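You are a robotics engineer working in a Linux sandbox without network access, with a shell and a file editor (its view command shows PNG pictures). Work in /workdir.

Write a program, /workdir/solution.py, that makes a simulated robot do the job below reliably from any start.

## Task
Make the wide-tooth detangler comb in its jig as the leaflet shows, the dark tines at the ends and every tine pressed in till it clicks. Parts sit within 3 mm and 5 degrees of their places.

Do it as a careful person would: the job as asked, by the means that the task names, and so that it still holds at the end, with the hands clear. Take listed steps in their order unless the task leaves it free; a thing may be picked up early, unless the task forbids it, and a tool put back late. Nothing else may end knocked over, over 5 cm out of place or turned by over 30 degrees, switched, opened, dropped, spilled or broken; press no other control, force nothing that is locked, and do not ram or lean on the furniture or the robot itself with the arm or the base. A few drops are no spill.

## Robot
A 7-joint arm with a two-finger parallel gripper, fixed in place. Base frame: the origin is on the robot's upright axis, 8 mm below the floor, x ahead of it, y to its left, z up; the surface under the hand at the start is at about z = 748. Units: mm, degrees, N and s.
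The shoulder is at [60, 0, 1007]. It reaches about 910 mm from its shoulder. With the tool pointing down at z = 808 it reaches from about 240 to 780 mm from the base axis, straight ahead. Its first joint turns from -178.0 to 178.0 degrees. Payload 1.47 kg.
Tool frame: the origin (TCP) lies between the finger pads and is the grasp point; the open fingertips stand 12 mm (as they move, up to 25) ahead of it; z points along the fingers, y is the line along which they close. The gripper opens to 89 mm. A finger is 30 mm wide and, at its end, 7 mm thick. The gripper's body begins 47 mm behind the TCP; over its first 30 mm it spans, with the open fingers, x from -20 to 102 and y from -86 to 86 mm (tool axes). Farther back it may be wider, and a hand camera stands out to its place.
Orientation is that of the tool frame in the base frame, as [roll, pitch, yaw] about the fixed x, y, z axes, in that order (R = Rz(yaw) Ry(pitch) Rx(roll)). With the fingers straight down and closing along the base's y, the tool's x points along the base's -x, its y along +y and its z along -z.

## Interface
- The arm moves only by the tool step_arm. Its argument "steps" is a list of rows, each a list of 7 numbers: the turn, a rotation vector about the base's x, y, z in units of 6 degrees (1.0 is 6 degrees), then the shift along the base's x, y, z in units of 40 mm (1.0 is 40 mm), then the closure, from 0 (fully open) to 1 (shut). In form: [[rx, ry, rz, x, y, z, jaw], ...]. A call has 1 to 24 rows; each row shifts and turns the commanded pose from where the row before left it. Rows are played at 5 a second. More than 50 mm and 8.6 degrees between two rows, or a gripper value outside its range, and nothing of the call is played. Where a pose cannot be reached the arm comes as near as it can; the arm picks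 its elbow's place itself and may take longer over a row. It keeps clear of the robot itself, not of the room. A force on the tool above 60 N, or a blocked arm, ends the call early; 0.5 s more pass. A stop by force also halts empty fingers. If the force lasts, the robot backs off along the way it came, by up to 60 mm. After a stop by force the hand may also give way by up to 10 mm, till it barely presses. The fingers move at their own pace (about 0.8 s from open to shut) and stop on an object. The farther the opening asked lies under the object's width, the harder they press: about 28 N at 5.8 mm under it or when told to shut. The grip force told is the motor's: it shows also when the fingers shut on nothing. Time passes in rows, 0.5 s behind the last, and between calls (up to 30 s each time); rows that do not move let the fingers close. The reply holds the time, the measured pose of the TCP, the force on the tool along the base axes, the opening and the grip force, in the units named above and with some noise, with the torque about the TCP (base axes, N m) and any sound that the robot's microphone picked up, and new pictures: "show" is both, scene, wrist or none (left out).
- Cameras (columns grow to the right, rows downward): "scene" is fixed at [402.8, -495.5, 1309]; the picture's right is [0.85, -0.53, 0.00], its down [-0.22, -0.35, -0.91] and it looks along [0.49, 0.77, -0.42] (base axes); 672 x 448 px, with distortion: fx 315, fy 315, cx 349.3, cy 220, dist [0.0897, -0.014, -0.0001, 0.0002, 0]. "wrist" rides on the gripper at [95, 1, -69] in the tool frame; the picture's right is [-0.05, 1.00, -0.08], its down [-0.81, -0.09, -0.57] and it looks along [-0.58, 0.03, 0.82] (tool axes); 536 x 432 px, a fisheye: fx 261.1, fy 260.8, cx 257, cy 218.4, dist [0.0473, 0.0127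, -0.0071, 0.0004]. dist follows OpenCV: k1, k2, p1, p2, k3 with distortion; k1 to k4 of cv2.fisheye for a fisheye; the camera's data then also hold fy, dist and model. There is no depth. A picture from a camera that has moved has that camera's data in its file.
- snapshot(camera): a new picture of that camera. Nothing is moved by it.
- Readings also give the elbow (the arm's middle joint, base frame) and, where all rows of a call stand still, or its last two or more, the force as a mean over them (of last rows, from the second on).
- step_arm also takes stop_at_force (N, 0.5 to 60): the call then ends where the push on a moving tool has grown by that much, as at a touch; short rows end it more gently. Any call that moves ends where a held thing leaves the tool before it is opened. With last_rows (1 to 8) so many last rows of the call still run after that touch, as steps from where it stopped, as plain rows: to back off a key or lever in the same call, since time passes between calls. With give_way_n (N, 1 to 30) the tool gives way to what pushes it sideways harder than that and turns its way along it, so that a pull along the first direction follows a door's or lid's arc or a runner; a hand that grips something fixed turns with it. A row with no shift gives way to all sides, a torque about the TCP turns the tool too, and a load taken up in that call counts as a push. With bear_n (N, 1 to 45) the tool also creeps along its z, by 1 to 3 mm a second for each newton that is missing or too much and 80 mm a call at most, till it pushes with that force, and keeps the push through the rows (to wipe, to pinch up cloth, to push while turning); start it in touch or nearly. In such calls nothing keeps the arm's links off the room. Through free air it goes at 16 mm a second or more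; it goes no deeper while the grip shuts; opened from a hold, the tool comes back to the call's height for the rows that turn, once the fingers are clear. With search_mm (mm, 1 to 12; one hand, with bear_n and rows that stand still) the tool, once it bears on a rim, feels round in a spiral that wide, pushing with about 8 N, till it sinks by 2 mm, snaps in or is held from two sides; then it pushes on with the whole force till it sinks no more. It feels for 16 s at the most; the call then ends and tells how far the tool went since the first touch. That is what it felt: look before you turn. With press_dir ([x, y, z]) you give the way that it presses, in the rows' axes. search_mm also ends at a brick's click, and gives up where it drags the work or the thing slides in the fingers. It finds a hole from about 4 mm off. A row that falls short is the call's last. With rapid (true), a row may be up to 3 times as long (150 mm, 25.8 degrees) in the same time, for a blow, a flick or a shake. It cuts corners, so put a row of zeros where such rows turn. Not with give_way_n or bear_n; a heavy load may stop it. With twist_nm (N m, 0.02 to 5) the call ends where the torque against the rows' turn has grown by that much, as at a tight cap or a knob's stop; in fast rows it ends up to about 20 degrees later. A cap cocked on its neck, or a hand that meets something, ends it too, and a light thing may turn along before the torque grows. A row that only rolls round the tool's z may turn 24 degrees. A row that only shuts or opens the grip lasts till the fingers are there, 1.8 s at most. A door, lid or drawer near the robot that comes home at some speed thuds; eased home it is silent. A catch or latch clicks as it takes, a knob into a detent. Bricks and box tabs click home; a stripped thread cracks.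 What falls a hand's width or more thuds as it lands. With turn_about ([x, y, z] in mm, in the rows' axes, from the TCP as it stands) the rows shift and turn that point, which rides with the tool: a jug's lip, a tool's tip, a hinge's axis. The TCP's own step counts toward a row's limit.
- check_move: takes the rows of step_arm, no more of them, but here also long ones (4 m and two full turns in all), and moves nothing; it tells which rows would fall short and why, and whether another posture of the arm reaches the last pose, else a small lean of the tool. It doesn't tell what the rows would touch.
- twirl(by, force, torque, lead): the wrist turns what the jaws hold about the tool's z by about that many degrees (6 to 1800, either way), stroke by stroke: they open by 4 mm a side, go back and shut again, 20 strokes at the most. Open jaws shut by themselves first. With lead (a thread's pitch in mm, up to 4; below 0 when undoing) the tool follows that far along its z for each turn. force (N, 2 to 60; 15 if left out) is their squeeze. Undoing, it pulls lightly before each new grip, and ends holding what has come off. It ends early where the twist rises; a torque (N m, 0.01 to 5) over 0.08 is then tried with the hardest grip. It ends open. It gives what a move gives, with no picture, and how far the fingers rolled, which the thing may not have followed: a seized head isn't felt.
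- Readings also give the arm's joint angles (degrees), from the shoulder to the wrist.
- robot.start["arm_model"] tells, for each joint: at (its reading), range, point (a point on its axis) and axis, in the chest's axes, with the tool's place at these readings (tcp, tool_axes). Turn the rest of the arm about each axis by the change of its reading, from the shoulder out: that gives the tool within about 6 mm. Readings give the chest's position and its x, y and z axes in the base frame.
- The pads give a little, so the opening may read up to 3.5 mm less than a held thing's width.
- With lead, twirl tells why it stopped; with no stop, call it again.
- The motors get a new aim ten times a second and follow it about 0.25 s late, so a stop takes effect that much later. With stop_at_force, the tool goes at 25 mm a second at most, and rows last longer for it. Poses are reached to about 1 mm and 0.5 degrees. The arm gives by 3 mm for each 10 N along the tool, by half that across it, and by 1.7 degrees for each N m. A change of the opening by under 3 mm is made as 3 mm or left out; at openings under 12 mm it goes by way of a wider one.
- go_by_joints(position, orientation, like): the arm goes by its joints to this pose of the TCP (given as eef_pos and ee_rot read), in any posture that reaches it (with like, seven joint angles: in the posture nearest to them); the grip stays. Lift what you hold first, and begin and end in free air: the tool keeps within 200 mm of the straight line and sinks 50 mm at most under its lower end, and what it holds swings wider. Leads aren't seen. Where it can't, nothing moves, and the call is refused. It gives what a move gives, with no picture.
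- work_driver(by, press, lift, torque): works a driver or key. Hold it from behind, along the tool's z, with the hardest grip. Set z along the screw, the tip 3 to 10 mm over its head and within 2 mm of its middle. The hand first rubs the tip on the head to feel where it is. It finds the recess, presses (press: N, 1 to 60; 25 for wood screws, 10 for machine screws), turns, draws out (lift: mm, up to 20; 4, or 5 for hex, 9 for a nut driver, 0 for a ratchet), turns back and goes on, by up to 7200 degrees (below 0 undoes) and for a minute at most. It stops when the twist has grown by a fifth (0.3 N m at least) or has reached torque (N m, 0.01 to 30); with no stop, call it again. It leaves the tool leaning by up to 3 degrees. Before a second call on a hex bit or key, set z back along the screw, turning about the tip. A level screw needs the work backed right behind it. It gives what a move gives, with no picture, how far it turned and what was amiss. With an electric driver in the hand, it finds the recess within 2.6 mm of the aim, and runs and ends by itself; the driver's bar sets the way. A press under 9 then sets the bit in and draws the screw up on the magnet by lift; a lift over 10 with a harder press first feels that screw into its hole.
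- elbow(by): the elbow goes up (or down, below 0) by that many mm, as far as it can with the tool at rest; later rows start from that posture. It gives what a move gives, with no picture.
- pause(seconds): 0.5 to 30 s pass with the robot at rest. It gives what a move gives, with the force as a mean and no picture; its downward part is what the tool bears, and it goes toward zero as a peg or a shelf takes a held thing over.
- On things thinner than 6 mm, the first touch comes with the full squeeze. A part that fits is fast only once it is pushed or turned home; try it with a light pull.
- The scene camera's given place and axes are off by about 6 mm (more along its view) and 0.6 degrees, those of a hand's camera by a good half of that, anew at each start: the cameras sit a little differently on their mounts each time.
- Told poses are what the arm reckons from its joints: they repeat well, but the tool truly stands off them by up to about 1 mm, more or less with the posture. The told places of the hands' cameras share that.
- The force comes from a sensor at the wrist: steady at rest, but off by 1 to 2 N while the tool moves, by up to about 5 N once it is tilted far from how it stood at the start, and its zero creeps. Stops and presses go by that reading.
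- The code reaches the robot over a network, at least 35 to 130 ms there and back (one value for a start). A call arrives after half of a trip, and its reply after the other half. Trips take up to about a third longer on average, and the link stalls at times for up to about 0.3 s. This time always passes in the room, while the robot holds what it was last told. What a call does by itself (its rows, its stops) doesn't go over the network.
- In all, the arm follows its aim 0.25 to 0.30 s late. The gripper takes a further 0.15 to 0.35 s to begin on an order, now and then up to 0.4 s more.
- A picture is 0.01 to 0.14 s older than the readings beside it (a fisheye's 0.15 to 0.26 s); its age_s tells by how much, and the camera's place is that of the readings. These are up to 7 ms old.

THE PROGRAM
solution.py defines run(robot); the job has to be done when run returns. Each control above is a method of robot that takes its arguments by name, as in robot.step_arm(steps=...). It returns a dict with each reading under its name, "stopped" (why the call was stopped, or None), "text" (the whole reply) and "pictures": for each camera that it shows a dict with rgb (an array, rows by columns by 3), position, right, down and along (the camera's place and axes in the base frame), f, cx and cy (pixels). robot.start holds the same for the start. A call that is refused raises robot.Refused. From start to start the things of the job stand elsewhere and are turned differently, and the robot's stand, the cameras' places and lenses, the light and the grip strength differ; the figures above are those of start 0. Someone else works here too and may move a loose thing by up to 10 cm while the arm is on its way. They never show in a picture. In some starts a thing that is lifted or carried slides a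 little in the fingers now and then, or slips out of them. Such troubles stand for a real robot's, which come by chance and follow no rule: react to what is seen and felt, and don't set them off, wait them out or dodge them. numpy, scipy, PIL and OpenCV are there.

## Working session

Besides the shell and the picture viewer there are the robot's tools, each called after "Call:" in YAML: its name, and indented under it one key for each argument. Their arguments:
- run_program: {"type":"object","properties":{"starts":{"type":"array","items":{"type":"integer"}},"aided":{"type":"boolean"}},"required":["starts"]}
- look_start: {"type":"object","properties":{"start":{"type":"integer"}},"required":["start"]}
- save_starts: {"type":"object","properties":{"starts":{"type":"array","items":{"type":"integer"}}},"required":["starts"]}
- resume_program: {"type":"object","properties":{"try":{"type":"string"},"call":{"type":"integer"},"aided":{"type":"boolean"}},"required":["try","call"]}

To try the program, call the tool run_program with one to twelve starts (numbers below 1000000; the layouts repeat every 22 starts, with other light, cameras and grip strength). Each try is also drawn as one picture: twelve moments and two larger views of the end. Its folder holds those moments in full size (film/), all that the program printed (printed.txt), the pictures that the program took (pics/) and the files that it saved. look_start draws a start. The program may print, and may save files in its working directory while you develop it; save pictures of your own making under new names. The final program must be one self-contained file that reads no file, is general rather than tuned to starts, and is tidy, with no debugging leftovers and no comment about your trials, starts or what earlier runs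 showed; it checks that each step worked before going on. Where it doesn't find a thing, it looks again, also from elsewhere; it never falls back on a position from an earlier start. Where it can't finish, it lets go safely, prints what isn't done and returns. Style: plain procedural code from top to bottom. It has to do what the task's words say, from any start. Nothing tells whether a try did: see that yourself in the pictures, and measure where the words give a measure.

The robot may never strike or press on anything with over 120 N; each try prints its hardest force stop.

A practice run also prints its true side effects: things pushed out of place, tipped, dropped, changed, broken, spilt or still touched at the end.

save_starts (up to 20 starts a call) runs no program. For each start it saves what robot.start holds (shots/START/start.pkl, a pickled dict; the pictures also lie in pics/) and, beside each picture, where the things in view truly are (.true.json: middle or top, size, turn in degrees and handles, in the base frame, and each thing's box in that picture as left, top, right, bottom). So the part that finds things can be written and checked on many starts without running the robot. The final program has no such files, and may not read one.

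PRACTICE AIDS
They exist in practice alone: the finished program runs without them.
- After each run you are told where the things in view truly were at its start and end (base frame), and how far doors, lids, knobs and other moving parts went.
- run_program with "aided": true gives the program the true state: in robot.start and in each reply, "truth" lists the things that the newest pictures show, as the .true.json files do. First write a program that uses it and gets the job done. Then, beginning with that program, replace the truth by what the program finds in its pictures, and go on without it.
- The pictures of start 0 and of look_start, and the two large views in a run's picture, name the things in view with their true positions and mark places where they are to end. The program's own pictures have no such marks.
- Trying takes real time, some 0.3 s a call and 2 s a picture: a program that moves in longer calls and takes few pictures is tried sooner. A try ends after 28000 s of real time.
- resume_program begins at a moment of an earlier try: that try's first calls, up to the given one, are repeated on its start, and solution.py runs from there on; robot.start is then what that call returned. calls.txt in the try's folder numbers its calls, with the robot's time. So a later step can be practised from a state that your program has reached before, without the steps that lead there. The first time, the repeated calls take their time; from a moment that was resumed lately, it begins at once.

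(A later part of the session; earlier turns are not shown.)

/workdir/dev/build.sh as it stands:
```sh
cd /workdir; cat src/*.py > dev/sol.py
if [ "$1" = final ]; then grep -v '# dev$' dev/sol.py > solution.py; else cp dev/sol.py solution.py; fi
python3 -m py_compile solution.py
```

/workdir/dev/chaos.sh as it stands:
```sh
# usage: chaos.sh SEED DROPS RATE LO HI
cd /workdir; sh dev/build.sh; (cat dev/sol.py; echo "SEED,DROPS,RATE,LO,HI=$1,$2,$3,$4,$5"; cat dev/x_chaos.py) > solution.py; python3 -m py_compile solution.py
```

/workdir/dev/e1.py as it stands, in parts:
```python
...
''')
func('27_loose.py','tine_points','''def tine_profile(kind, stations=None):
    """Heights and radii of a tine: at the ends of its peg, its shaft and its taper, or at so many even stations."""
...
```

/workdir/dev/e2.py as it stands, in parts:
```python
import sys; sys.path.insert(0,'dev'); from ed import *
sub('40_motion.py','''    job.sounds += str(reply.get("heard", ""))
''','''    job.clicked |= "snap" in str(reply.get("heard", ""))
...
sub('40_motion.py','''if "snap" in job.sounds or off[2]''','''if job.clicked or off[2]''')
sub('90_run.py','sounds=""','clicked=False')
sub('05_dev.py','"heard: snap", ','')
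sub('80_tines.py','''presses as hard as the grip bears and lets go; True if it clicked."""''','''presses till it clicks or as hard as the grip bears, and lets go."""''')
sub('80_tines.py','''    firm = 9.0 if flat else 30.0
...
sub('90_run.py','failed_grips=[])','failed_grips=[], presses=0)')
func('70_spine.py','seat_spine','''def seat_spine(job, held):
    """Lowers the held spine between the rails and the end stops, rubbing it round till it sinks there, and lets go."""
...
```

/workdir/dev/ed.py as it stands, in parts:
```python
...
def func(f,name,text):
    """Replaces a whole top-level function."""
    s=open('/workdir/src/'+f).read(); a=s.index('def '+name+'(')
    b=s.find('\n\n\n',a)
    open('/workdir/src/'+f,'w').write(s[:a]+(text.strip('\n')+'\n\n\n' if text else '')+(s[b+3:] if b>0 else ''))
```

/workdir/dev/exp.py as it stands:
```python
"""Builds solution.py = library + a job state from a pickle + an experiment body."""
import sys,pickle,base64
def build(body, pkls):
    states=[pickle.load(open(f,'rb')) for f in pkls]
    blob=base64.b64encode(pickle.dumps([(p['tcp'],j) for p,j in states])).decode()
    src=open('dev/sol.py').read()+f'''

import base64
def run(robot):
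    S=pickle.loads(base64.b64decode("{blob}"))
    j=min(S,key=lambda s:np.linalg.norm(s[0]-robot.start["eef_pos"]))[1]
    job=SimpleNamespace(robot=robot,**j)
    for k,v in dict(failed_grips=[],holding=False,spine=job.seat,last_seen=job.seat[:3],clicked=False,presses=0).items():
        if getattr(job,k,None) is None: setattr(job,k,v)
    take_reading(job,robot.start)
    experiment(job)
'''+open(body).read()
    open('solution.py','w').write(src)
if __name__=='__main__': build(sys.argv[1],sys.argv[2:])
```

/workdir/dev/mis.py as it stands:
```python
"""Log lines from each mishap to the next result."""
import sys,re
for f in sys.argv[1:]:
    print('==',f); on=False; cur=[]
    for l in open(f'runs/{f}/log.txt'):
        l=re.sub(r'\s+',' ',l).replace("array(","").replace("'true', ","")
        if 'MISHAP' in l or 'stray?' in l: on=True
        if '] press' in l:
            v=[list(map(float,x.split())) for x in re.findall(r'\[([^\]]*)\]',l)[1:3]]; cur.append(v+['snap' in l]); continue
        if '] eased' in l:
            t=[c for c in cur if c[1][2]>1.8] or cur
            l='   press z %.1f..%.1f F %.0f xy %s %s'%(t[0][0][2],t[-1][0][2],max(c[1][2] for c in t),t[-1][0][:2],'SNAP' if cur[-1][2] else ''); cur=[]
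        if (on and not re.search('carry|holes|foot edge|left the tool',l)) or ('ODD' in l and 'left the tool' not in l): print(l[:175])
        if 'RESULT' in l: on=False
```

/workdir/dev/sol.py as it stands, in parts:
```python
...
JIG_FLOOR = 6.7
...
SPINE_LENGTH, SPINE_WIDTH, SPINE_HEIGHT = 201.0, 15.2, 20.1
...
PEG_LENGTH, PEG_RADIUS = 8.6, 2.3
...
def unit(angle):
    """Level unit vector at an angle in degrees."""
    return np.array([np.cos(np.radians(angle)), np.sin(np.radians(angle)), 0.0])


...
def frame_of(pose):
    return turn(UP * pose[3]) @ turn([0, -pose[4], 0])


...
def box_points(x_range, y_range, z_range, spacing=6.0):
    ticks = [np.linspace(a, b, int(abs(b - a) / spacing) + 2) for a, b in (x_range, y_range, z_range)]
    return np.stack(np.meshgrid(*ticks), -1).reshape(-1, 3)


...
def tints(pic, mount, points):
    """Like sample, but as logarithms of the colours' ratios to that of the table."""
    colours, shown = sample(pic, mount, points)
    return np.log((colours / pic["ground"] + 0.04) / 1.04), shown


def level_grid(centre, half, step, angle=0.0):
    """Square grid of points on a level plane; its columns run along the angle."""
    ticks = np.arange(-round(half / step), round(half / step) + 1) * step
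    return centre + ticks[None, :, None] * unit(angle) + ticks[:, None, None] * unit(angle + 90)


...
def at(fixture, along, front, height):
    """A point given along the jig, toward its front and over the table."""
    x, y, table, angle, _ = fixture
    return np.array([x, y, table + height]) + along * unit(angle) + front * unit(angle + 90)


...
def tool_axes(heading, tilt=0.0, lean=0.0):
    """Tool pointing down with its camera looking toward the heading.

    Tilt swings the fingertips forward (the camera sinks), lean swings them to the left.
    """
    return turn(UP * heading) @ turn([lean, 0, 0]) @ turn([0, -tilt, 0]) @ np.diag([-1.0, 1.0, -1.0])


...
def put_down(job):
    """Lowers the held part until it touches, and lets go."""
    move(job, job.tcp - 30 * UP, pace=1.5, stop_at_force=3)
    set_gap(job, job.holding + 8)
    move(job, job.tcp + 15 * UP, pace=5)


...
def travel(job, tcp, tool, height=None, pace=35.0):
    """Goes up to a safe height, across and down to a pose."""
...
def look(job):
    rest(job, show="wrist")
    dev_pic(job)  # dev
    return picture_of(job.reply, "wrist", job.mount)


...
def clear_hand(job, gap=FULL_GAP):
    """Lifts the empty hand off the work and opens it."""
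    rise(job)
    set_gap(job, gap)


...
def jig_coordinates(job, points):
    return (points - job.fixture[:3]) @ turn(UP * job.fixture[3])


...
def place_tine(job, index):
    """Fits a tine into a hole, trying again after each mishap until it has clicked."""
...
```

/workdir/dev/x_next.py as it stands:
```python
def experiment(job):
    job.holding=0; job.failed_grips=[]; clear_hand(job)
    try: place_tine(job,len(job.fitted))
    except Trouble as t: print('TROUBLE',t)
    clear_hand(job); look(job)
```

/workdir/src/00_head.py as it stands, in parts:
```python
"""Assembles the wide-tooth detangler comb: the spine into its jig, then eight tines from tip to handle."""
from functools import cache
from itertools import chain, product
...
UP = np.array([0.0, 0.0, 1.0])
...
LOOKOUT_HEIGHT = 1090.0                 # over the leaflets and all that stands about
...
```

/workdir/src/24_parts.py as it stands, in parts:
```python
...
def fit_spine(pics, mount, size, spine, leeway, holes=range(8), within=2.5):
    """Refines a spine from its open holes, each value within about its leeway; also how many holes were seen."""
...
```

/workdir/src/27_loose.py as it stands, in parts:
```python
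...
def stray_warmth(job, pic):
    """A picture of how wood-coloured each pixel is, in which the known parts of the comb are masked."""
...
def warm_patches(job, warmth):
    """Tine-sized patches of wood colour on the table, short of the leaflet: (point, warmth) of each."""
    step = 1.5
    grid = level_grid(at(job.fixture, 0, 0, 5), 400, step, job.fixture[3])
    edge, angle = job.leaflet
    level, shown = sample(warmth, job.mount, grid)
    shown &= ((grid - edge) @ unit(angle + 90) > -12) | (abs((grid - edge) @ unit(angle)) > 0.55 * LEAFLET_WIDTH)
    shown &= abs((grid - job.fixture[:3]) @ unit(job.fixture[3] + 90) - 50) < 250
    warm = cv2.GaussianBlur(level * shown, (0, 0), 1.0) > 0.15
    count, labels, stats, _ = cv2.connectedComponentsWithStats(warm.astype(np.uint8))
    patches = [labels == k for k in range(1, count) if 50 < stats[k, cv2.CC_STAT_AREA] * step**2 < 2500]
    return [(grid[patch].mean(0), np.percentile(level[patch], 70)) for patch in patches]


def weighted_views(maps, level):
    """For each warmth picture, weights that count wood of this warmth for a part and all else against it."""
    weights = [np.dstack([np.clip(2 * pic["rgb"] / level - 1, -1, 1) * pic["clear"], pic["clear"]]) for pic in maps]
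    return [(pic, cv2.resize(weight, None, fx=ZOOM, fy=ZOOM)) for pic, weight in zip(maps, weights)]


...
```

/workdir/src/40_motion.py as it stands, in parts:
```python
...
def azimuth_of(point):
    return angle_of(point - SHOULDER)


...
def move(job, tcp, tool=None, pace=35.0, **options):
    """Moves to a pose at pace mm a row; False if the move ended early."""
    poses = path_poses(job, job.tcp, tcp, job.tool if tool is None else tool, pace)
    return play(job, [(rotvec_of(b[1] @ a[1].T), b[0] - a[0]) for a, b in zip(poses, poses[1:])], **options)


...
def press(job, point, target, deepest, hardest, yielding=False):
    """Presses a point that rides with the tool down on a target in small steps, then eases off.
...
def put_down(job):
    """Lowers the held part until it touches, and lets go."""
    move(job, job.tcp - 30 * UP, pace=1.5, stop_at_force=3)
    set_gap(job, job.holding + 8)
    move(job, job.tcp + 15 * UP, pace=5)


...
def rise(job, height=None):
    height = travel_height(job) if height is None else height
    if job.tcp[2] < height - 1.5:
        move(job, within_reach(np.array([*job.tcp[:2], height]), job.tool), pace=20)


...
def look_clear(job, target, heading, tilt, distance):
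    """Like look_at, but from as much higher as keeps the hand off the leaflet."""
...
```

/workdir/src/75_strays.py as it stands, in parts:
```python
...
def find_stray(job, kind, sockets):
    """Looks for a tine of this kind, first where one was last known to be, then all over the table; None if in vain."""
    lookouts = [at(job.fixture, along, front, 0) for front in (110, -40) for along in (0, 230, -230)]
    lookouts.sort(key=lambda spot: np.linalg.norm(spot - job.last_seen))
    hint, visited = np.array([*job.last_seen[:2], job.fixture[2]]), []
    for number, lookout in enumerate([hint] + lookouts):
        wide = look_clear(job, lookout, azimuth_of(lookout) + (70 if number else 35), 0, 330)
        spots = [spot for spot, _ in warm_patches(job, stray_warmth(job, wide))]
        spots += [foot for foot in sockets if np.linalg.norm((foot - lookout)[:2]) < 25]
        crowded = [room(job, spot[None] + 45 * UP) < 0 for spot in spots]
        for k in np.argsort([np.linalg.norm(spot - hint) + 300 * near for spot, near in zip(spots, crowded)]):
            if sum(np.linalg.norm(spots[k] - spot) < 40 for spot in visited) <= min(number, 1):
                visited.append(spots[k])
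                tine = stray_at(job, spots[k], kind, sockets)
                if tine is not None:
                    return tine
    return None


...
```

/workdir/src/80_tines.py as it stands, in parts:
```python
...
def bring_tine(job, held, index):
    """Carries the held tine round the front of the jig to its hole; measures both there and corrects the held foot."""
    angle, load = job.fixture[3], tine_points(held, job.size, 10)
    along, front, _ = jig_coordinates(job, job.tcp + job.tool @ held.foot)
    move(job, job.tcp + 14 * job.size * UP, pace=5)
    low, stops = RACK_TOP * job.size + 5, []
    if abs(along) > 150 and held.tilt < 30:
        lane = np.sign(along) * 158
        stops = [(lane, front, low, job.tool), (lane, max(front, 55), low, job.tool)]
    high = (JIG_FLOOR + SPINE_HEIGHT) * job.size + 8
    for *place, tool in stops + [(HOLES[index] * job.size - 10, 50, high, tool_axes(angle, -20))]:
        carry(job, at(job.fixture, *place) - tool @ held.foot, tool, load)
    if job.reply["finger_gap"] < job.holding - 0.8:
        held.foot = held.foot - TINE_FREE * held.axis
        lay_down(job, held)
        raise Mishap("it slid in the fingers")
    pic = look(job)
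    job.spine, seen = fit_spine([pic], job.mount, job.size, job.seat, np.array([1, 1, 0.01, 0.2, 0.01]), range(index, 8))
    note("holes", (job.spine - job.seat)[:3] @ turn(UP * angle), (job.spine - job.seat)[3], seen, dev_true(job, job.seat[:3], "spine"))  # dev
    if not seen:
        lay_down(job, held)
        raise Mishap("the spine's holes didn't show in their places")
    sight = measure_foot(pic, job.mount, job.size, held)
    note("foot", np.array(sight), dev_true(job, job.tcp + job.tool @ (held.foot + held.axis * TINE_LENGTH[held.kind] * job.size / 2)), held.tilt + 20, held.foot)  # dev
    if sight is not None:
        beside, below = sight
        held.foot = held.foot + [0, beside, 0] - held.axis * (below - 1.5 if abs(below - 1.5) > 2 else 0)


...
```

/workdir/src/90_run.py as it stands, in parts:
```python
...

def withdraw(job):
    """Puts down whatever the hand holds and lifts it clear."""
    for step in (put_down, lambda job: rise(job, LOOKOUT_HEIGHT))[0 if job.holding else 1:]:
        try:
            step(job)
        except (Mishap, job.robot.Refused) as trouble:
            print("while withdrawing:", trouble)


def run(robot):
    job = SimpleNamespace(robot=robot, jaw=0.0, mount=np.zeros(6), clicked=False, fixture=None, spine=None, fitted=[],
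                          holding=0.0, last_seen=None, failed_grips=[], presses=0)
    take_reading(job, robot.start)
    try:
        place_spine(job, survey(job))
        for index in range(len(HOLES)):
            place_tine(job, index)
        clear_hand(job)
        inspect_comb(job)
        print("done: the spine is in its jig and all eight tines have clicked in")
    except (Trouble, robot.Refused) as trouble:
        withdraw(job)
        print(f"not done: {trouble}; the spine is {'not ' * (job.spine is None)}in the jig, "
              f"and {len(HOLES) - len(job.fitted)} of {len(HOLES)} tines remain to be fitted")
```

View /workdir/runs/037_start28/film.png

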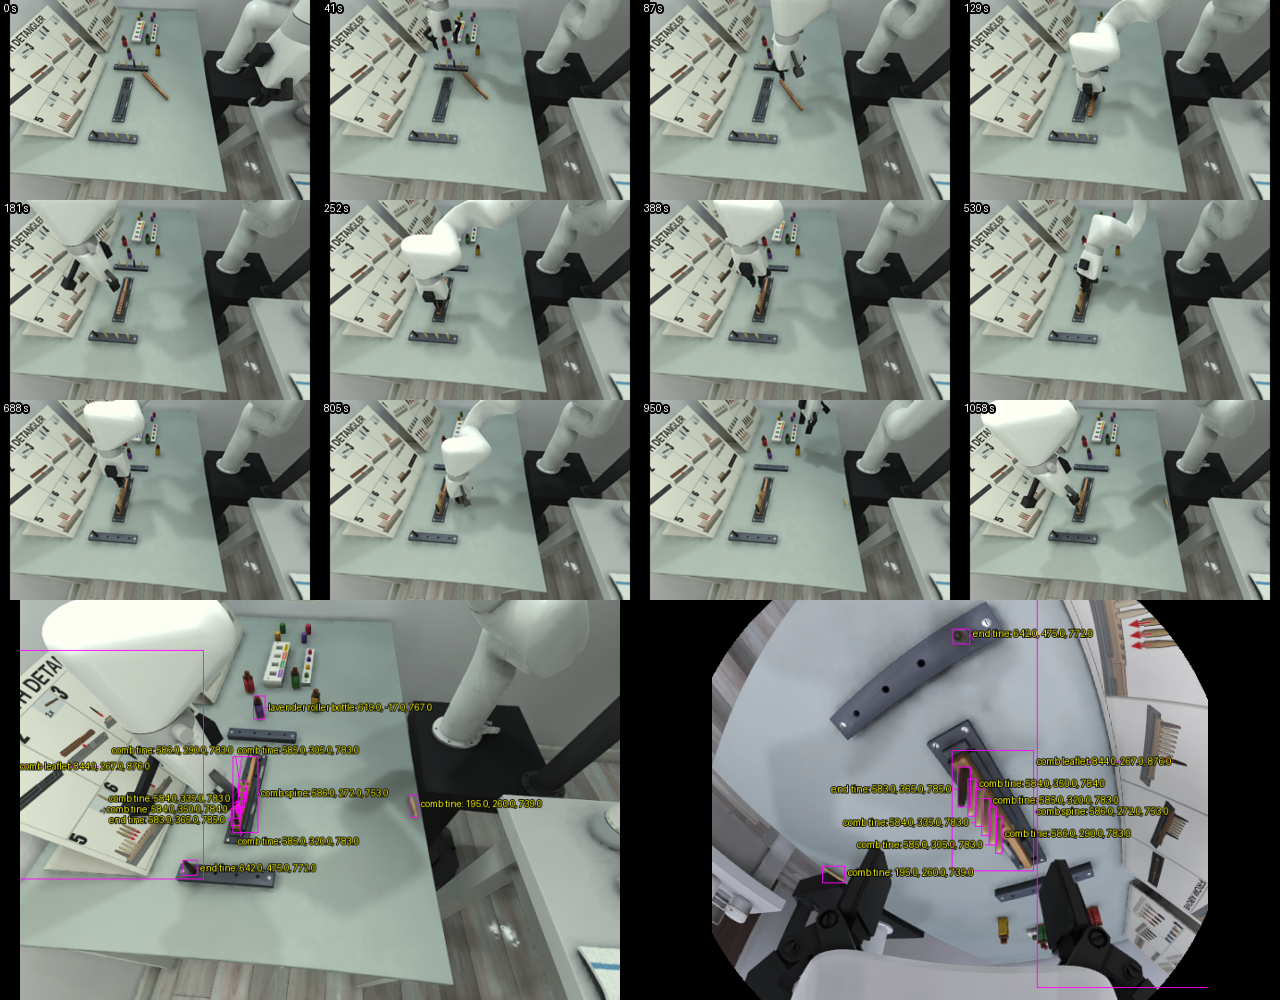

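```bash
cd /workdir && cat > dev/e3.py <<'EOF'
import sys; sys.path.insert(0,'dev'); from ed import *
sub('27_loose.py','''    grid = level_grid(at(job.fixture, 0, 0, 5), 400, step, job.fixture[3])
''','''    grid = level_grid(at(job.fixture, 0, 50, 5), 400, step, job.fixture[3])
''')
sub('27_loose.py','''    shown &= abs((grid - job.fixture[:3]) @ unit(job.fixture[3] + 90) - 50) < 250
''','''    shown &= jig_coordinates(job, grid)[..., 1] > -200
''')
sub('27_loose.py','''def weighted_views(''','''def on_table(job, pic, spot):
    """Whether a spot is near the jig, or else has the table's colour round it."""
    tint, shown = tints(pic, job.mount, spot + 38 * np.array([[unit(angle) for angle in range(0, 360, 10)]]))
    plain = shown & (abs(tint).max(-1) < 0.35) & (np.ptp(tint, axis=-1) < 0.07)
    return jig_coordinates(job, spot)[1] < 250 or plain.mean() > 0.4


def weighted_views(''')
sub('75_strays.py','''for front in (110, -40) for along''','''for front in (110, -40, 270) for along''')
sub('75_strays.py','''warm_patches(job, stray_warmth(job, wide))]
''','''warm_patches(job, stray_warmth(job, wide)) if on_table(job, wide, spot)]
''')
EOF
python3 dev/e3.py && sh dev/build.sh && cat > dev/t_far.py <<'EOF'
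import sys,pickle,glob,numpy as np
sys.path.insert(0,'/workdir/dev'); import sol; from sol import *
sol.note=lambda *a:None
for d in sys.argv[1:]:
  yes,no=[],0
  for f in sorted(glob.glob(f'runs/{d}/p*.pkl')):
    p,j=pickle.load(open(f,'rb')); j=SimpleNamespace(**j)
    if j.spine is None or p['gap']<80: continue
    for s,l in warm_patches(j,stray_warmth(j,p)):
        c=jig_coordinates(j,s)
        if c[1]>250:
            if on_table(j,p,s): yes.append((f[-7:-4],*c[:2].round().astype(int).tolist()))
            else: no+=1
  print(d,no,yes[:12])
EOF
python3 dev/t_far.py 037_start28 036_start30 036_start36 036_start37 036_start34 036_start45 029_start22 029_start25 029_start27 036_start29 036_start32 036_start33 036_start35; python3 dev/exp.py dev/x_next.py runs/037_start28/p235.pkl; sed -n '680,684p' runs/037_start28/calls.txt; sed -n '230,232p' runs/037_start28/joints.txt; head -3 runs/037_start28/calls.txt
```

```text
037_start28 15 [('242', 0, 395), ('245', 1, 391), ('247', 1, 391), ('249', 0, 391), ('256', -3, 395), ('264', 4, 395), ('269', 3, 393), ('271', 2, 394), ('274', 3, 391), ('281', -1, 396), ('286', 2, 392), ('288', 2, 393)]
036_start30 0 []
036_start36 0 []
036_start37 0 []
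036_start34 0 []
036_start45 0 []
029_start22 0 [('556', 222, 416)]
029_start25 0 []
029_start27 0 []
036_start29 0 []
036_start32 0 []
036_start33 0 []
036_start35 0 []
680 875.1 s step_arm
681 876.1 s step_arm
682 878.2 s step_arm
683 879.6 s step_arm
684 881.6 s step_arm
229 876.1 [67.0, 42.0, -37.7, 93.5, 8.4, 62.8, 118.4] [535.8 287.4 810.5] -268 20 9.0 [-0.62  0.25  0.58]
230 878.2 [44.2, 21.1, -19.9, 123.5, 61.8, 28.7, 84.1] [543.7 255.7 813.5] 69 28 0.0 [ 0.1 -0.7 -0.2]
231 879.6 [47.3, 12.1, -24.4, 124.0, 47.4, 33.3, 97.4] [543.4 255.4 882.5] 69 28 0.0 [ 0.1 -1.2 -0.2]
1 1.6 s step_arm
2 8.1 s step_arm
3 11.4 s step_arm
```

Call:
resume_program:
  try: "037_start28"
  call: 682
  aided: true

```text
start 28: the program ran to its end; ended at 947 s after 47 calls; force stops 0; side effects: none; picture: runs/038_start28/film.png
truly, at the start (base frame, mm): comb spine middle [448.0, 184.0, 745.0], turned 133.0 degrees; end tine middle [642.0, 475.0, 772.0], turned -88.0 degrees; comb tine middle [517.0, 471.0, 770.0], turned -88.0 degrees; comb tine middle [559.0, 472.0, 770.0], turned -88.0 degrees; comb tine middle [600.0, 473.0, 770.0], turned -88.0 degrees; comb tine middle [530.0, 71.0, 770.0], turned -88.0 degrees; comb tine middle [614.0, 74.0, 770.0], turned -88.0 degrees; comb tine middle [656.0, 75.0, 770.0], turned -88.0 degrees; end tine middle [572.0, 72.0, 772.0], turned -88.0 degrees; dial middle [-85.0, 351.0, 892.0], turned to 0.0 degrees (shut 0.0, open 355.0); utensil pot middle [-75.0, 451.0, 883.0], turned -60.0 degrees; kitchen timer middle [-85.0, 351.0, 861.0], turned -114.0 degrees
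truly, at the end (base frame, mm): comb spine middle [586.0, 272.0, 753.0], turned -88.0 degrees; end tine middle [642.0, 475.0, 772.0], turned -88.0 degrees; comb tine middle [585.0, 305.0, 783.0], turned -10.0 degrees; comb tine middle [585.0, 290.0, 783.0], turned -9.0 degrees; comb tine middle [586.0, 275.0, 783.0], turned 109.0 degrees; comb tine middle [583.0, 350.0, 784.0], turned -88.0 degrees; comb tine middle [584.0, 320.0, 783.0], turned -88.0 degrees; comb tine middle [584.0, 335.0, 783.0], turned -128.0 degrees; end tine middle [583.0, 365.0, 785.0], turned -178.0 degrees; comb leaflet middle [844.0, 267.0, 876.0], turned -88.0 degrees; lavender roller bottle middle [619.0, -17.0, 767.0], turned -66.0 degrees; jojoba roller bottle middle [458.0, -68.0, 767.0], turned -101.0 degrees; rosehip roller bottle middle [676.0, -131.0, 767.0], turned -37.0 degrees
truly, parts that move: dial turns from 0 (shut) to 355 (open) degrees: 0 at the start, 0 to 0 on the way, 0 at the end
```

```bash
cd /workdir && python3 dev/mis.py 038_start28 | cut -c1-170 | head -40; head -5 runs/038_start28/log.txt | cut -c1-200; head -3 runs/038_start28/joints.txt
```

```text
== 038_start28
[5] stray? [11. 22. 5.] 
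[12] taper [1.94 1.85] 
[12] fit tine light [-2.98 30.73 29.89] [ -4.61 -89.77] level 0.44 ([ 0.98, -0.1 , 0.63]), 0, 20.0) 
[12] contrast 1.38 [446. 706.] 
[12] TAKE light [555.65 269.73 733.48] cost 10.8 heading -90.0 tilt 0.0 
[21] gap 9.0 9.06 [0.03 0.03 0.37] 28.3 
[26] foot [-0.05 1.55] ([-1.17, -0.15, 0.7 ]), 20, 110.0) 20.0 [-8.68 0. 43.02] 
[42] ODD 939.6 ['heard: snap'] [50.5, 38.2, -28.0, 97.8, 22.4, 49.2, 101.0] 9.0 
   press z -2.6..-8.8 F 6 xy [0.01, 0.0] SNAP
[44] RESULT 6 0 [50.5, 38.4, -28.1, 97.4, 22.2, 49.8, 101.2] 
[5] stray? [11. 22.  5.]
[12] taper [1.94 1.85]
[12] fit tine light [-2.98 30.73 29.89] [ -4.61 -89.77] level 0.44 ('true', array([ 0.98, -0.1 ,  0.63]), 0, 20.0)
[12] contrast 1.38 [446. 706.]
[12] TAKE light [555.65 269.73 733.48] cost 10.8 heading -90.0 tilt 0.0
0 879.3 [40.4, 20.0, -17.6, 126.2, 85.6, 28.4, 64.7] [546.4 248.3 814.5] 64 38 9.0 [ 0.  -1.5  0. ]
1 881.2 [42.3, 10.0, -19.7, 128.4, 69.7, 28.5, 80.2] [545.6 248.2 883.5] 64 38 88.5 [ 0.2 -1.6 -0.2]
2 882.2 [42.3, 10.1, -19.7, 128.4, 69.7, 28.5, 80.2] [545.6 248.2 883.4] 64 38 88.5 [ 0.12 -1.5  -0.12]
```

```bash
cd /workdir && cat > dev/x_far.py <<'EOF'
def experiment(job):
    job.holding=9; job.jaw=1.0; job.failed_grips=[]
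    travel(job,at(job.fixture,0,375,60),tool_axes(job.fixture[3],-25)); put_down(job); clear_hand(job)
    job.last_seen=at(job.fixture,0,40,0)
    try: place_tine(job,len(job.fitted))
    except Trouble as t: print('TROUBLE',t)
    clear_hand(job); look(job)
EOF
python3 dev/exp.py dev/x_far.py runs/037_start28/p235.pkl
```

```text
(no output)
```

Call:
resume_program:
  try: "037_start28"
  call: 682
  aided: true

```text
start 28: the program ran to its end; ended at 1032 s after 111 calls; force stops 0; side effects: none; picture: runs/039_start28/film.png
truly, at the start (base frame, mm): comb spine middle [448.0, 184.0, 745.0], turned 133.0 degrees; end tine middle [642.0, 475.0, 772.0], turned -88.0 degrees; comb tine middle [517.0, 471.0, 770.0], turned -88.0 degrees; comb tine middle [559.0, 472.0, 770.0], turned -88.0 degrees; comb tine middle [600.0, 473.0, 770.0], turned -88.0 degrees; comb tine middle [530.0, 71.0, 770.0], turned -88.0 degrees; comb tine middle [614.0, 74.0, 770.0], turned -88.0 degrees; comb tine middle [656.0, 75.0, 770.0], turned -88.0 degrees; end tine middle [572.0, 72.0, 772.0], turned -88.0 degrees; dial middle [-85.0, 351.0, 892.0], turned to 0.0 degrees (shut 0.0, open 355.0); utensil pot middle [-75.0, 451.0, 883.0], turned -60.0 degrees; kitchen timer middle [-85.0, 351.0, 861.0], turned -114.0 degrees
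truly, at the end (base frame, mm): comb spine middle [586.0, 272.0, 753.0], turned -88.0 degrees; end tine middle [642.0, 475.0, 772.0], turned -88.0 degrees; comb tine middle [585.0, 305.0, 783.0], turned -10.0 degrees; comb tine middle [585.0, 290.0, 783.0], turned -8.0 degrees; comb tine middle [587.0, 276.0, 784.0], turned 19.0 degrees; comb tine middle [583.0, 350.0, 784.0], turned -88.0 degrees; comb tine middle [584.0, 320.0, 783.0], turned -88.0 degrees; comb tine middle [584.0, 335.0, 783.0], turned -128.0 degrees; end tine middle [583.0, 364.0, 785.0], turned -178.0 degrees; comb leaflet middle [844.0, 267.0, 876.0], turned -88.0 degrees; jojoba roller bottle middle [458.0, -68.0, 767.0], turned -101.0 degrees; rosemary roller bottle middle [534.0, -169.0, 767.0], turned -68.0 degrees
truly, parts that move: dial turns from 0 (shut) to 355 (open) degrees: 0 at the start, 0 to 0 on the way, 0 at the end
```

```bash
cd /workdir && python3 dev/mis.py 039_start28 | cut -c1-170 | head -40
```

```text
== 039_start28
[13] stray? [ 5. 374. 5.] 
[20] taper [2.51 2.07] 
[20] fit tine light [ 5.07 374.54 4.5 ] [-0.24 -0.14] level 0.4 ([0.75, 0.28, 1.02]), 90, 2.0) 
[20] contrast 1.46 [ 944. 1254.] 
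[20] flat ease -11.1 
[20] loose grip 9.09 (0, 23, 21, 0, 0, 3.3, 4.2) 
   press z 0.2..0.2 F 4 xy [0.2, -0.22] 
[45] gap 9.0 9.06 [-0.03 -0.03 0.52] 27.9 
[56] stray? [ -1. 109. 5.] 
[63] taper [2.59 2.04] 
[63] fit tine light [ 0.03 109.62 4.54] [ 8.27 -0.66] level 0.38 ([ 0.69, 0.77, -0.02]), 90, 10.0) 
[63] contrast 1.51 [ 976. 1283.] 
[63] flat ease 13.28 
   press z -0.0..-0.0 F 5 xy [0.51, -0.07] 
[87] ground 0.87 
[88] gap 9.0 9.06 [-1.07 0.55 1.63] 27.8 
[92] foot [0.05 0.8 ] ([-0.66, -0.15, -1.25]), 58, 30.0) 58.0 [ 7.34 0. 45.92] 
[106] ODD 1024.8 ['heard: snap'] [-4.8, 29.4, 31.0, 121.0, 66.8, 12.3, 71.5] 9.0 
   press z 2.2..-6.4 F 6 xy [-0.53, 0.44] SNAP
[108] RESULT 6 0 [-4.7, 29.3, 30.8, 121.0, 66.7, 12.4, 71.7] 
```

```bash
cd /workdir && cat > dev/e4.py <<'EOF'
import sys; sys.path.insert(0,'dev'); from ed import *
sub('00_head.py','from functools','from contextlib import suppress\nfrom functools')
func('90_run.py','withdraw','''def withdraw(job):
    """Puts down whatever the hand holds and lifts the hand clear."""
    if job.holding:
        with suppress(Mishap, job.robot.Refused):
            put_down(job)
    with suppress(Mishap, job.robot.Refused):
        rise(job, LOOKOUT_HEIGHT)
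''')
sub('90_run.py','except (Trouble, robot.Refused)','except (Trouble, Mishap, robot.Refused)')
sub('40_motion.py','''    move(job, job.tcp - 30 * UP, pace=1.5, stop_at_force=3)
''','''    move(job, np.array([*job.tcp[:2], job.fixture[2] + 20]), pace=1.5, stop_at_force=3)
''')
s=open('src/90_run.py').read().rstrip('\n')+'\n'; open('src/90_run.py','w').write(s)
EOF
python3 dev/e4.py && sh dev/build.sh final && awk 'length>120{print FILENAME":"FNR": "$0}' solution.py; python3 - <<'EOF'
import ast,re,collections
src=open('/workdir/solution.py').read(); t=ast.parse(src)
names=collections.Counter(n.id for n in ast.walk(t) if isinstance(n,ast.Name) and isinstance(n.ctx,ast.Load))
for n in t.body:
    ds=[n.name] if isinstance(n,(ast.FunctionDef,ast.ClassDef)) else [x.id for tt in getattr(n,'targets',[]) for x in ast.walk(tt) if isinstance(x,ast.Name)] + [a.asname or a.name for a in getattr(n,'names',[])]
    for d in ds:
        if not names[d]: print('unused',d)
    if isinstance(n,ast.FunctionDef):
        ld={x.id for x in ast.walk(n) if isinstance(x,ast.Name) and isinstance(x.ctx,ast.Load)}
        st={x.id for x in ast.walk(n) if isinstance(x,ast.Name) and isinstance(x.ctx,ast.Store)}|{a.arg for a in n.args.args}
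        if st-ld-{'_'}: print(n.name,'unused',st-ld-{'_'})
print(collections.Counter(re.findall(r'job\.(\w+)',src)))
print([m.start() for m in re.finditer(r'\n\n\n\n',src)], len(src.split('\n')))
EOF
```

```text
solution.py:355:         points = np.array([[at(fixture, *np.array([sign * a, sign * b, JIG_FLOOR]) * fixture[4]) for a, b in lettering]])
solution.py:422:     return spine[:3] + box_points((-SPINE_LENGTH / 2, SPINE_LENGTH / 2), (-9, 9), (-SPINE_HEIGHT, 0), 9) * size @ frame_of(spine).T
solution.py:932:     pad, joint = [(-15, 15), (half - 3, half + 7), (tip - 28, tip)], [(-17, 17), (half, half + 19), (tip - 60, tip - 28)]
solution.py:955:     blocks = np.maximum(np.maximum(abs(low[:, :1] - along) - half_along, abs(low[:, 1:2]) - half_front), low[:, 2:] - top)
solution.py:1293:         job.standing = job.standing[np.any(abs((job.standing - spine[:3]) @ frame_of(spine))[:, :2] > [130, 45], axis=1)]
solution.py:1314:     return [look_clear(job, spot, azimuth_of(spot) + swing, tilt, 250) for swing, tilt in ((35, 12), (115, 4), (205, 8))]
solution.py:1441:     job.spine, seen = fit_spine([pic], job.mount, job.size, job.seat, np.array([1, 1, 0.01, 0.2, 0.01]), range(index, 8))
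solution.py:1472:         _, way = press(job, held.foot, target, PEG_LENGTH * job.size + 1, lambda way: firm if way > 0.5 else 7.0, not flat)
unused run
Counter({'size': 65, 'fixture': 49, 'tcp': 36, 'mount': 34, 'tool': 27, 'reply': 15, 'seat': 13, 'holding': 11, 'spine': 9, 'clicked': 8, 'last_seen': 8, 'racked': 7, 'robot': 6, 'fitted': 5, 'failed_grips': 5, 'standing': 5, 'jaw': 4, 'force': 4, 'blocks': 4, 'leaflet': 3, 'presses': 3, 'slots': 2})
[] 1586
```

```bash
cd /workdir && cat > dev/e5.py <<'EOF'
import sys; sys.path.insert(0,'dev'); from ed import *
sub('40_motion.py','job.fixture[2] + 20])','job.fixture[2] + 15])')
sub('22_marks.py','''        points = np.array([[at(fixture, *np.array([sign * a, sign * b, JIG_FLOOR]) * fixture[4]) for a, b in lettering]])
        views = [tints(pic, mount, points) for pic in pics]
''','''        points = [at(fixture, *np.array([sign * a, sign * b, JIG_FLOOR]) * fixture[4]) for a, b in lettering]
        views = [tints(pic, mount, np.array([points])) for pic in pics]
''')
sub('24_parts.py','''    return spine[:3] + box_points((-SPINE_LENGTH / 2, SPINE_LENGTH / 2), (-9, 9), (-SPINE_HEIGHT, 0), 9) * size @ frame_of(spine).T
''','''    box = box_points((-SPINE_LENGTH / 2, SPINE_LENGTH / 2), (-9, 9), (-SPINE_HEIGHT, 0), 9)
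    return spine[:3] + box * size @ frame_of(spine).T
''')
sub('50_plan.py','''    pad, joint = [(-15, 15), (half - 3, half + 7), (tip - 28, tip)], [(-17, 17), (half, half + 19), (tip - 60, tip - 28)]
''','''    pad = [(-15, 15), (half - 3, half + 7), (tip - 28, tip)]
    joint = [(-17, 17), (half, half + 19), (tip - 60, tip - 28)]
''')
sub('50_plan.py','''    blocks = np.maximum(np.maximum(abs(low[:, :1] - along) - half_along, abs(low[:, 1:2]) - half_front), low[:, 2:] - top)
''','''    beside = np.maximum(abs(low[:, :1] - along) - half_along, abs(low[:, 1:2]) - half_front)
    blocks = np.maximum(beside, low[:, 2:] - top)
''')
sub('70_spine.py','''        job.standing = job.standing[np.any(abs((job.standing - spine[:3]) @ frame_of(spine))[:, :2] > [130, 45], axis=1)]
''','''        apart = abs((job.standing - spine[:3]) @ frame_of(spine))[:, :2] > [130, 45]
        job.standing = job.standing[apart.any(1)]
''')
sub('75_strays.py','''    return [look_clear(job, spot, azimuth_of(spot) + swing, tilt, 250) for swing, tilt in ((35, 12), (115, 4), (205, 8))]
''','''    sides = ((35, 12), (115, 4), (205, 8))
    return [look_clear(job, spot, azimuth_of(spot) + swing, tilt, 250) for swing, tilt in sides]
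''')
sub('80_tines.py','''    pic = look(job)
    job.spine, seen = fit_spine([pic], job.mount, job.size, job.seat, np.array([1, 1, 0.01, 0.2, 0.01]), range(index, 8))
''','''    pic, leeway = look(job), np.array([1, 1, 0.01, 0.2, 0.01])
    job.spine, seen = fit_spine([pic], job.mount, job.size, job.seat, leeway, range(index, 8))
''')
sub('80_tines.py','''        _, way = press(job, held.foot, target, PEG_LENGTH * job.size + 1, lambda way: firm if way > 0.5 else 7.0, not flat)
''','''        _, way = press(job, held.foot, target, PEG_LENGTH * job.size + 1,
                       lambda sunk: firm if sunk > 0.5 else 7.0, yielding=not flat)
''')
EOF
python3 dev/e5.py && sh dev/chaos.sh 1 4 0.010 4 25
```

```text
Traceback (most recent call last):
  File "/workdir/dev/e5.py", line 3, in <module>
    sub('22_marks.py','''        points = np.array([[at(fixture, *np.array([sign * a, sign * b, JIG_FLOOR]) * fixture[4]) for a, b in lettering]])
    ~~~^^^^^^^^^^^^^^^^^^^^^^^^^^^^^^^^^^^^^^^^^^^^^^^^^^^^^^^^^^^^^^^^^^^^^^^^^^^^^^^^^^^^^^^^^^^^^^^^^^^^^^^^^^^^^^^^^^^^^^^^^^^^^^^^^^^^^^^^^^^
  File "/workdir/dev/ed.py", line 2, in sub
    s=open('/workdir/src/'+f).read(); assert s.count(a)==1,(f,a,s.count(a)); open('/workdir/src/'+f,'w').write(s.replace(a,b))
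                                             ^^^^^^^^^^^^^
AssertionError: ('22_marks.py', '        points = np.array([[at(fixture, *np.array([sign * a, sign * b, JIG_FLOOR]) * fixture[4]) for a, b in lettering]])\n        views = [tints(pic, mount, points) for pic in pics]\n', 0)
```

Call:
run_program:
  starts: [38,39,40,41,43,53]
  aided: true

```text
start 38: the program ran to its end; ended at 684 s after 590 calls; force stops 1, the hardest at 60 N; side effects: none; picture: runs/040_start38/film.png
truly, at the start (base frame, mm): comb spine middle [397.0, 140.0, 743.0], turned 159.0 degrees; end tine middle [549.0, -39.0, 768.0], turned -95.0 degrees; comb tine middle [586.0, 359.0, 766.0], turned -95.0 degrees; comb tine middle [625.0, 356.0, 766.0], turned -95.0 degrees; comb tine middle [587.0, -43.0, 766.0], turned -95.0 degrees; comb tine middle [664.0, 352.0, 766.0], turned -95.0 degrees; comb tine middle [626.0, -46.0, 766.0], turned -95.0 degrees; comb tine middle [665.0, -50.0, 766.0], turned -95.0 degrees; end tine middle [702.0, 348.0, 768.0], turned -95.0 degrees; jojoba roller bottle middle [544.0, -147.0, 767.0], turned -116.0 degrees; rosemary roller bottle middle [488.0, -245.0, 767.0], turned -108.0 degrees; lavender roller bottle middle [624.0, -129.0, 767.0], turned -64.0 degrees; green roller ball middle [481.0, -309.0, 752.0], turned -95.0 degrees; rosehip roller bottle middle [640.0, -288.0, 767.0], turned -128.0 degrees; yellow roller ball middle [477.0, -359.0, 752.0], turned -95.0 degrees; comb leaflet middle [806.0, 0.0, 856.0], turned -93.0 degrees
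truly, at the end (base frame, mm): comb spine middle [625.0, 154.0, 751.0], turned -95.0 degrees; end tine middle [633.0, 239.0, 780.0], turned -49.0 degrees; comb tine middle [628.0, 184.0, 778.0], turned -19.0 degrees; comb tine middle [627.0, 170.0, 778.0], turned -18.0 degrees; comb tine middle [632.0, 226.0, 778.0], turned -48.0 degrees; comb tine middle [625.0, 157.0, 778.0], turned -19.0 degrees; comb tine middle [631.0, 212.0, 778.0], turned -48.0 degrees; comb tine middle [629.0, 198.0, 778.0], turned -96.0 degrees; end tine middle [623.0, 142.0, 780.0], turned -95.0 degrees; comb leaflet middle [806.0, 0.0, 856.0], turned -93.0 degrees; lavender roller bottle middle [624.0, -129.0, 767.0], turned -64.0 degrees; jojoba roller bottle middle [544.0, -147.0, 767.0], turned -116.0 degrees
done: the spine is in its jig and all eight tines have clicked in

start 39: the program ran to its end; ended at 548 s after 428 calls; force stops 1, the hardest at 60 N; side effects: none; picture: runs/040_start39/film.png
truly, at the start (base frame, mm): comb spine middle [383.0, 202.0, 756.0], turned 121.0 degrees; end tine middle [641.0, 439.0, 782.0], turned -89.0 degrees; comb tine middle [518.0, 436.0, 780.0], turned -89.0 degrees; comb tine middle [568.0, 37.0, 780.0], turned -89.0 degrees; comb tine middle [600.0, 438.0, 780.0], turned -89.0 degrees; comb tine middle [527.0, 36.0, 780.0], turned -89.0 degrees; comb tine middle [609.0, 38.0, 780.0], turned -89.0 degrees; comb tine middle [650.0, 39.0, 780.0], turned -89.0 degrees; end tine middle [559.0, 437.0, 782.0], turned -89.0 degrees; dial middle [2.0, 379.0, 903.0], turned to 0.0 degrees (shut 0.0, open 355.0); kitchen timer middle [2.0, 379.0, 872.0], turned -71.0 degrees; stirring rod middle [-81.0, 388.0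, 930.0], turned -38.0 degrees; utensil pot middle [-97.0, 400.0, 891.0], turned -38.0 degrees; lab beaker middle [-207.0, 366.0, 902.0], turned -82.0 degrees
truly, at the end (base frame, mm): comb spine middle [584.0, 237.0, 764.0], turned -89.0 degrees; end tine middle [584.0, 226.0, 795.0], turned -76.0 degrees; comb tine middle [582.0, 313.0, 793.0], turned -90.0 degrees; comb tine middle [583.0, 269.0, 793.0], turned -46.0 degrees; comb tine middle [583.0, 254.0, 793.0], turned -12.0 degrees; comb tine middle [583.0, 283.0, 793.0], turned -45.0 degrees; comb tine middle [584.0, 239.0, 793.0], turned -75.0 degrees; comb tine middle [582.0, 298.0, 793.0], turned -130.0 degrees; end tine middle [582.0, 327.0, 795.0], turned 2.0 degrees; comb leaflet middle [841.0, 245.0, 884.0], turned -90.0 degrees; lavender roller bottle middle [611.0, -12.0, 775.0], turned -113.0 degrees; jojoba roller bottle middle [482.0, -70.0, 775.0], turned -102.0 degrees; rosemary roller bottle middle [571.0, -93.0, 775.0], turned -145.0 degrees; rosehip roller bottle middle [661.0, -89.0, 775.0], turned -116.0 degrees
truly, parts that move: dial turns from 0 (shut) to 355 (open) degrees: 0 at the start, 0 to 0 on the way, 0 at the end
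done: the spine is in its jig and all eight tines have clicked in

start 40: the program ran to its end; ended at 657 s after 573 calls; force stops 0; side effects: none; picture: runs/040_start40/film.png
truly, at the start (base frame, mm): comb spine middle [427.0, 70.0, 753.0], turned 138.0 degrees; end tine middle [621.0, 364.0, 778.0], turned -96.0 degrees; comb tine middle [582.0, 369.0, 776.0], turned -96.0 degrees; comb tine middle [659.0, 360.0, 776.0], turned -96.0 degrees; comb tine middle [576.0, -33.0, 776.0], turned -96.0 degrees; comb tine middle [537.0, -29.0, 776.0], turned -96.0 degrees; comb tine middle [615.0, -38.0, 776.0], turned -96.0 degrees; comb tine middle [654.0, -42.0, 776.0], turned -96.0 degrees; end tine middle [698.0, 355.0, 778.0], turned -96.0 degrees; jojoba roller bottle middle [465.0, -147.0, 776.0], turned -133.0 degrees; lavender roller bottle middle [580.0, -110.0, 776.0], turned -137.0 degrees; rosehip roller bottle middle [566.0, -192.0, 776.0], turned -95.0 degrees; rosemary roller bottle middle [520.0, -226.0, 776.0], turned -120.0 degrees; green roller ball middle [465.0, -299.0, 761.0], turned -96.0 degrees; yellow roller ball middle [459.0, -348.0, 761.0], turned -96.0 degrees
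truly, at the end (base frame, mm): comb spine middle [618.0, 163.0, 760.0], turned -97.0 degrees; end tine middle [627.0, 249.0, 790.0], turned -8.0 degrees; comb tine middle [626.0, 235.0, 788.0], turned -96.0 degrees; comb tine middle [618.0, 166.0, 788.0], turned -20.0 degrees; comb tine middle [621.0, 193.0, 788.0], turned -144.0 degrees; comb tine middle [619.0, 179.0, 788.0], turned -97.0 degrees; comb tine middle [623.0, 207.0, 788.0], turned -144.0 degrees; comb tine middle [624.0, 221.0, 788.0], turned -143.0 degrees; end tine middle [615.0, 151.0, 790.0], turned -97.0 degrees; comb leaflet middle [838.0, 246.0, 868.0], turned -88.0 degrees; lavender roller bottle middle [580.0, -110.0, 776.0], turned -137.0 degrees; jojoba roller bottle middle [465.0, -147.0, 776.0], turned -133.0 degrees; rosehip roller bottle middle [566.0, -192.0, 776.0], turned -95.0 degrees
done: the spine is in its jig and all eight tines have clicked in

start 41: the program ran to its end; ended at 574 s after 453 calls; force stops 0; side effects: none; picture: runs/040_start41/film.png
truly, at the start (base frame, mm): comb spine middle [481.0, 276.0, 743.0], turned 60.0 degrees; end tine middle [665.0, 68.0, 770.0], turned -89.0 degrees; comb tine middle [580.0, 66.0, 768.0], turned -89.0 degrees; comb tine middle [570.0, 466.0, 768.0], turned -89.0 degrees; comb tine middle [656.0, 468.0, 768.0], turned -89.0 degrees; comb tine middle [613.0, 467.0, 768.0], turned -89.0 degrees; comb tine middle [537.0, 65.0, 768.0], turned -89.0 degrees; comb tine middle [622.0, 67.0, 768.0], turned -89.0 degrees; end tine middle [527.0, 465.0, 770.0], turned -89.0 degrees; dial middle [-51.0, 345.0, 889.0], turned to 0.0 degrees (shut 0.0, open 355.0); kitchen timer middle [-51.0, 345.0, 858.0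], turned -130.0 degrees; stirring rod middle [-107.0, 478.0, 914.0], turned -120.0 degrees; utensil pot middle [-97.0, 495.0, 876.0], turned -120.0 degrees; lab beaker middle [-154.0, 340.0, 889.0], turned -76.0 degrees
truly, at the end (base frame, mm): comb spine middle [596.0, 267.0, 751.0], turned -89.0 degrees; end tine middle [594.0, 361.0, 783.0], turned -133.0 degrees; comb tine middle [594.0, 330.0, 781.0], turned -48.0 degrees; comb tine middle [595.0, 300.0, 781.0], turned -12.0 degrees; comb tine middle [595.0, 269.0, 782.0], turned -129.0 degrees; comb tine middle [595.0, 285.0, 781.0], turned -12.0 degrees; comb tine middle [594.0, 346.0, 781.0], turned -45.0 degrees; comb tine middle [595.0, 315.0, 781.0], turned -123.0 degrees; end tine middle [596.0, 254.0, 783.0], turned -89.0 degrees; comb leaflet middle [816.0, 361.0, 858.0], turned -98.0 degrees; jojoba roller bottle middle [545.0, -39.0, 761.0], turned -100.0 degrees; lavender roller bottle middle [596.0, -72.0, 761.0], turned -88.0 degrees
truly, parts that move: dial turns from 0 (shut) to 355 (open) degrees: 0 at the start, 0 to 0 on the way, 0 at the end
tine 7: it slid in the fingers
done: the spine is in its jig and all eight tines have clicked in

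start 43: the program ran to its end; ended at 590 s after 428 calls; force stops 1, the hardest at 60 N; side effects: none; picture: runs/040_start43/film.png
truly, at the start (base frame, mm): comb spine middle [447.0, 61.0, 750.0], turned 45.0 degrees; end tine middle [624.0, -84.0, 777.0], turned -97.0 degrees; comb tine middle [589.0, 323.0, 775.0], turned -97.0 degrees; comb tine middle [630.0, 318.0, 775.0], turned -97.0 degrees; comb tine middle [582.0, -79.0, 775.0], turned -97.0 degrees; comb tine middle [541.0, -74.0, 775.0], turned -97.0 degrees; comb tine middle [672.0, 313.0, 775.0], turned -97.0 degrees; comb tine middle [666.0, -89.0, 775.0], turned -97.0 degrees; end tine middle [714.0, 308.0, 777.0], turned -97.0 degrees; jojoba roller bottle middle [504.0, -124.0, 772.0], turned -106.0 degrees; rosemary roller bottle middle [499.0, -243.0, 772.0], turned -146.0 degrees; lavender roller bottle middle [576.0, -155.0, 772.0], turned -156.0 degrees; rosehip roller bottle middle [578.0, -282.0, 772.0], turned -91.0 degrees; green roller ball middle [471.0, -346.0, 757.0], turned -97.0 degrees; yellow roller ball middle [465.0, -394.0, 757.0], turned -97.0 degrees
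truly, at the end (base frame, mm): comb spine middle [627.0, 116.0, 758.0], turned -97.0 degrees; end tine middle [638.0, 208.0, 790.0], turned 173.0 degrees; comb tine middle [631.0, 149.0, 789.0], turned -18.0 degrees; comb tine middle [629.0, 134.0, 788.0], turned -17.0 degrees; comb tine middle [634.0, 178.0, 788.0], turned -138.0 degrees; comb tine middle [633.0, 163.0, 788.0], turned -97.0 degrees; comb tine middle [627.0, 119.0, 789.0], turned 173.0 degrees; comb tine middle [636.0, 193.0, 788.0], turned -109.0 degrees; end tine middle [625.0, 104.0, 790.0], turned -97.0 degrees; comb leaflet middle [850.0, 163.0, 863.0], turned -96.0 degrees; jojoba roller bottle middle [504.0, -124.0, 772.0], turned -106.0 degrees; lavender roller bottle middle [576.0, -155.0, 772.0], turned -156.0 degrees
tine 2: it slid in the fingers
done: the spine is in its jig and all eight tines have clicked in

start 53: the program ran to its end; ended at 718 s after 538 calls; force stops 0; side effects: none; picture: runs/040_start53/film.png
truly, at the start (base frame, mm): comb spine middle [469.0, -153.0, 761.0], turned -56.0 degrees; end tine middle [835.0, -152.0, 787.0], turned -135.0 degrees; comb tine middle [748.0, -64.0, 785.0], turned -135.0 degrees; comb tine middle [777.0, -94.0, 785.0], turned -135.0 degrees; comb tine middle [806.0, -123.0, 785.0], turned -135.0 degrees; comb tine middle [464.0, -346.0, 785.0], turned -135.0 degrees; comb tine middle [493.0, -375.0, 785.0], turned -135.0 degrees; comb tine middle [551.0, -434.0, 785.0], turned -135.0 degrees; end tine middle [522.0, -405.0, 787.0], turned -135.0 degrees; dial middle [345.0, 261.0, 908.0], turned to 0.0 degrees (shut 0.0, open 355.0); kitchen timer middle [345.0, 261.0, 877.0], turned -111.0 degrees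; stirring rod middle [380.0, 387.0, 942.0], turned -134.0 degrees; utensil pot middle [395.0, 403.0, 900.0], turned -134.0 degrees; lab beaker middle [215.0, 432.0, 907.0], turned -163.0 degrees
truly, at the end (base frame, mm): comb spine middle [649.0, -250.0, 769.0], turned -135.0 degrees; end tine middle [641.0, -258.0, 800.0], turned 62.0 degrees; comb tine middle [672.0, -227.0, 798.0], turned -56.0 degrees; comb tine middle [661.0, -238.0, 798.0], turned -59.0 degrees; comb tine middle [651.0, -248.0, 798.0], turned -143.0 degrees; comb tine middle [683.0, -217.0, 798.0], turned -175.0 degrees; comb tine middle [693.0, -206.0, 798.0], turned -179.0 degrees; comb tine middle [704.0, -196.0, 798.0], turned -135.0 degrees; end tine middle [714.0, -186.0, 800.0], turned 134.0 degrees; comb leaflet middle [809.0, -411.0, 890.0], turned -133.0 degrees; jojoba roller bottle middle [359.0, -348.0, 784.0], turned -167.0 degrees; lavender roller bottle middle [473.0, -520.0, 784.0], turned -114.0 degrees; rosemary roller bottle middle [400.0, -463.0, 784.0], turned 177.0 degrees
truly, parts that move: dial turns from 0 (shut) to 355 (open) degrees: 0 at the start, 0 to 0 on the way, 0 at the end
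tine 4: the part slipped out of the fingers
tine 8: the part slipped out of the fingers
done: the spine is in its jig and all eight tines have clicked in
```

```bash
cd /workdir && sed -i "s/sub('22_marks.py'/sub('24_parts.py'/; /job.fixture\[2\] + 20\])/d" dev/e5.py && python3 dev/e5.py && sh dev/build.sh && grep -c "# dev" solution.py
```

```text
57
```

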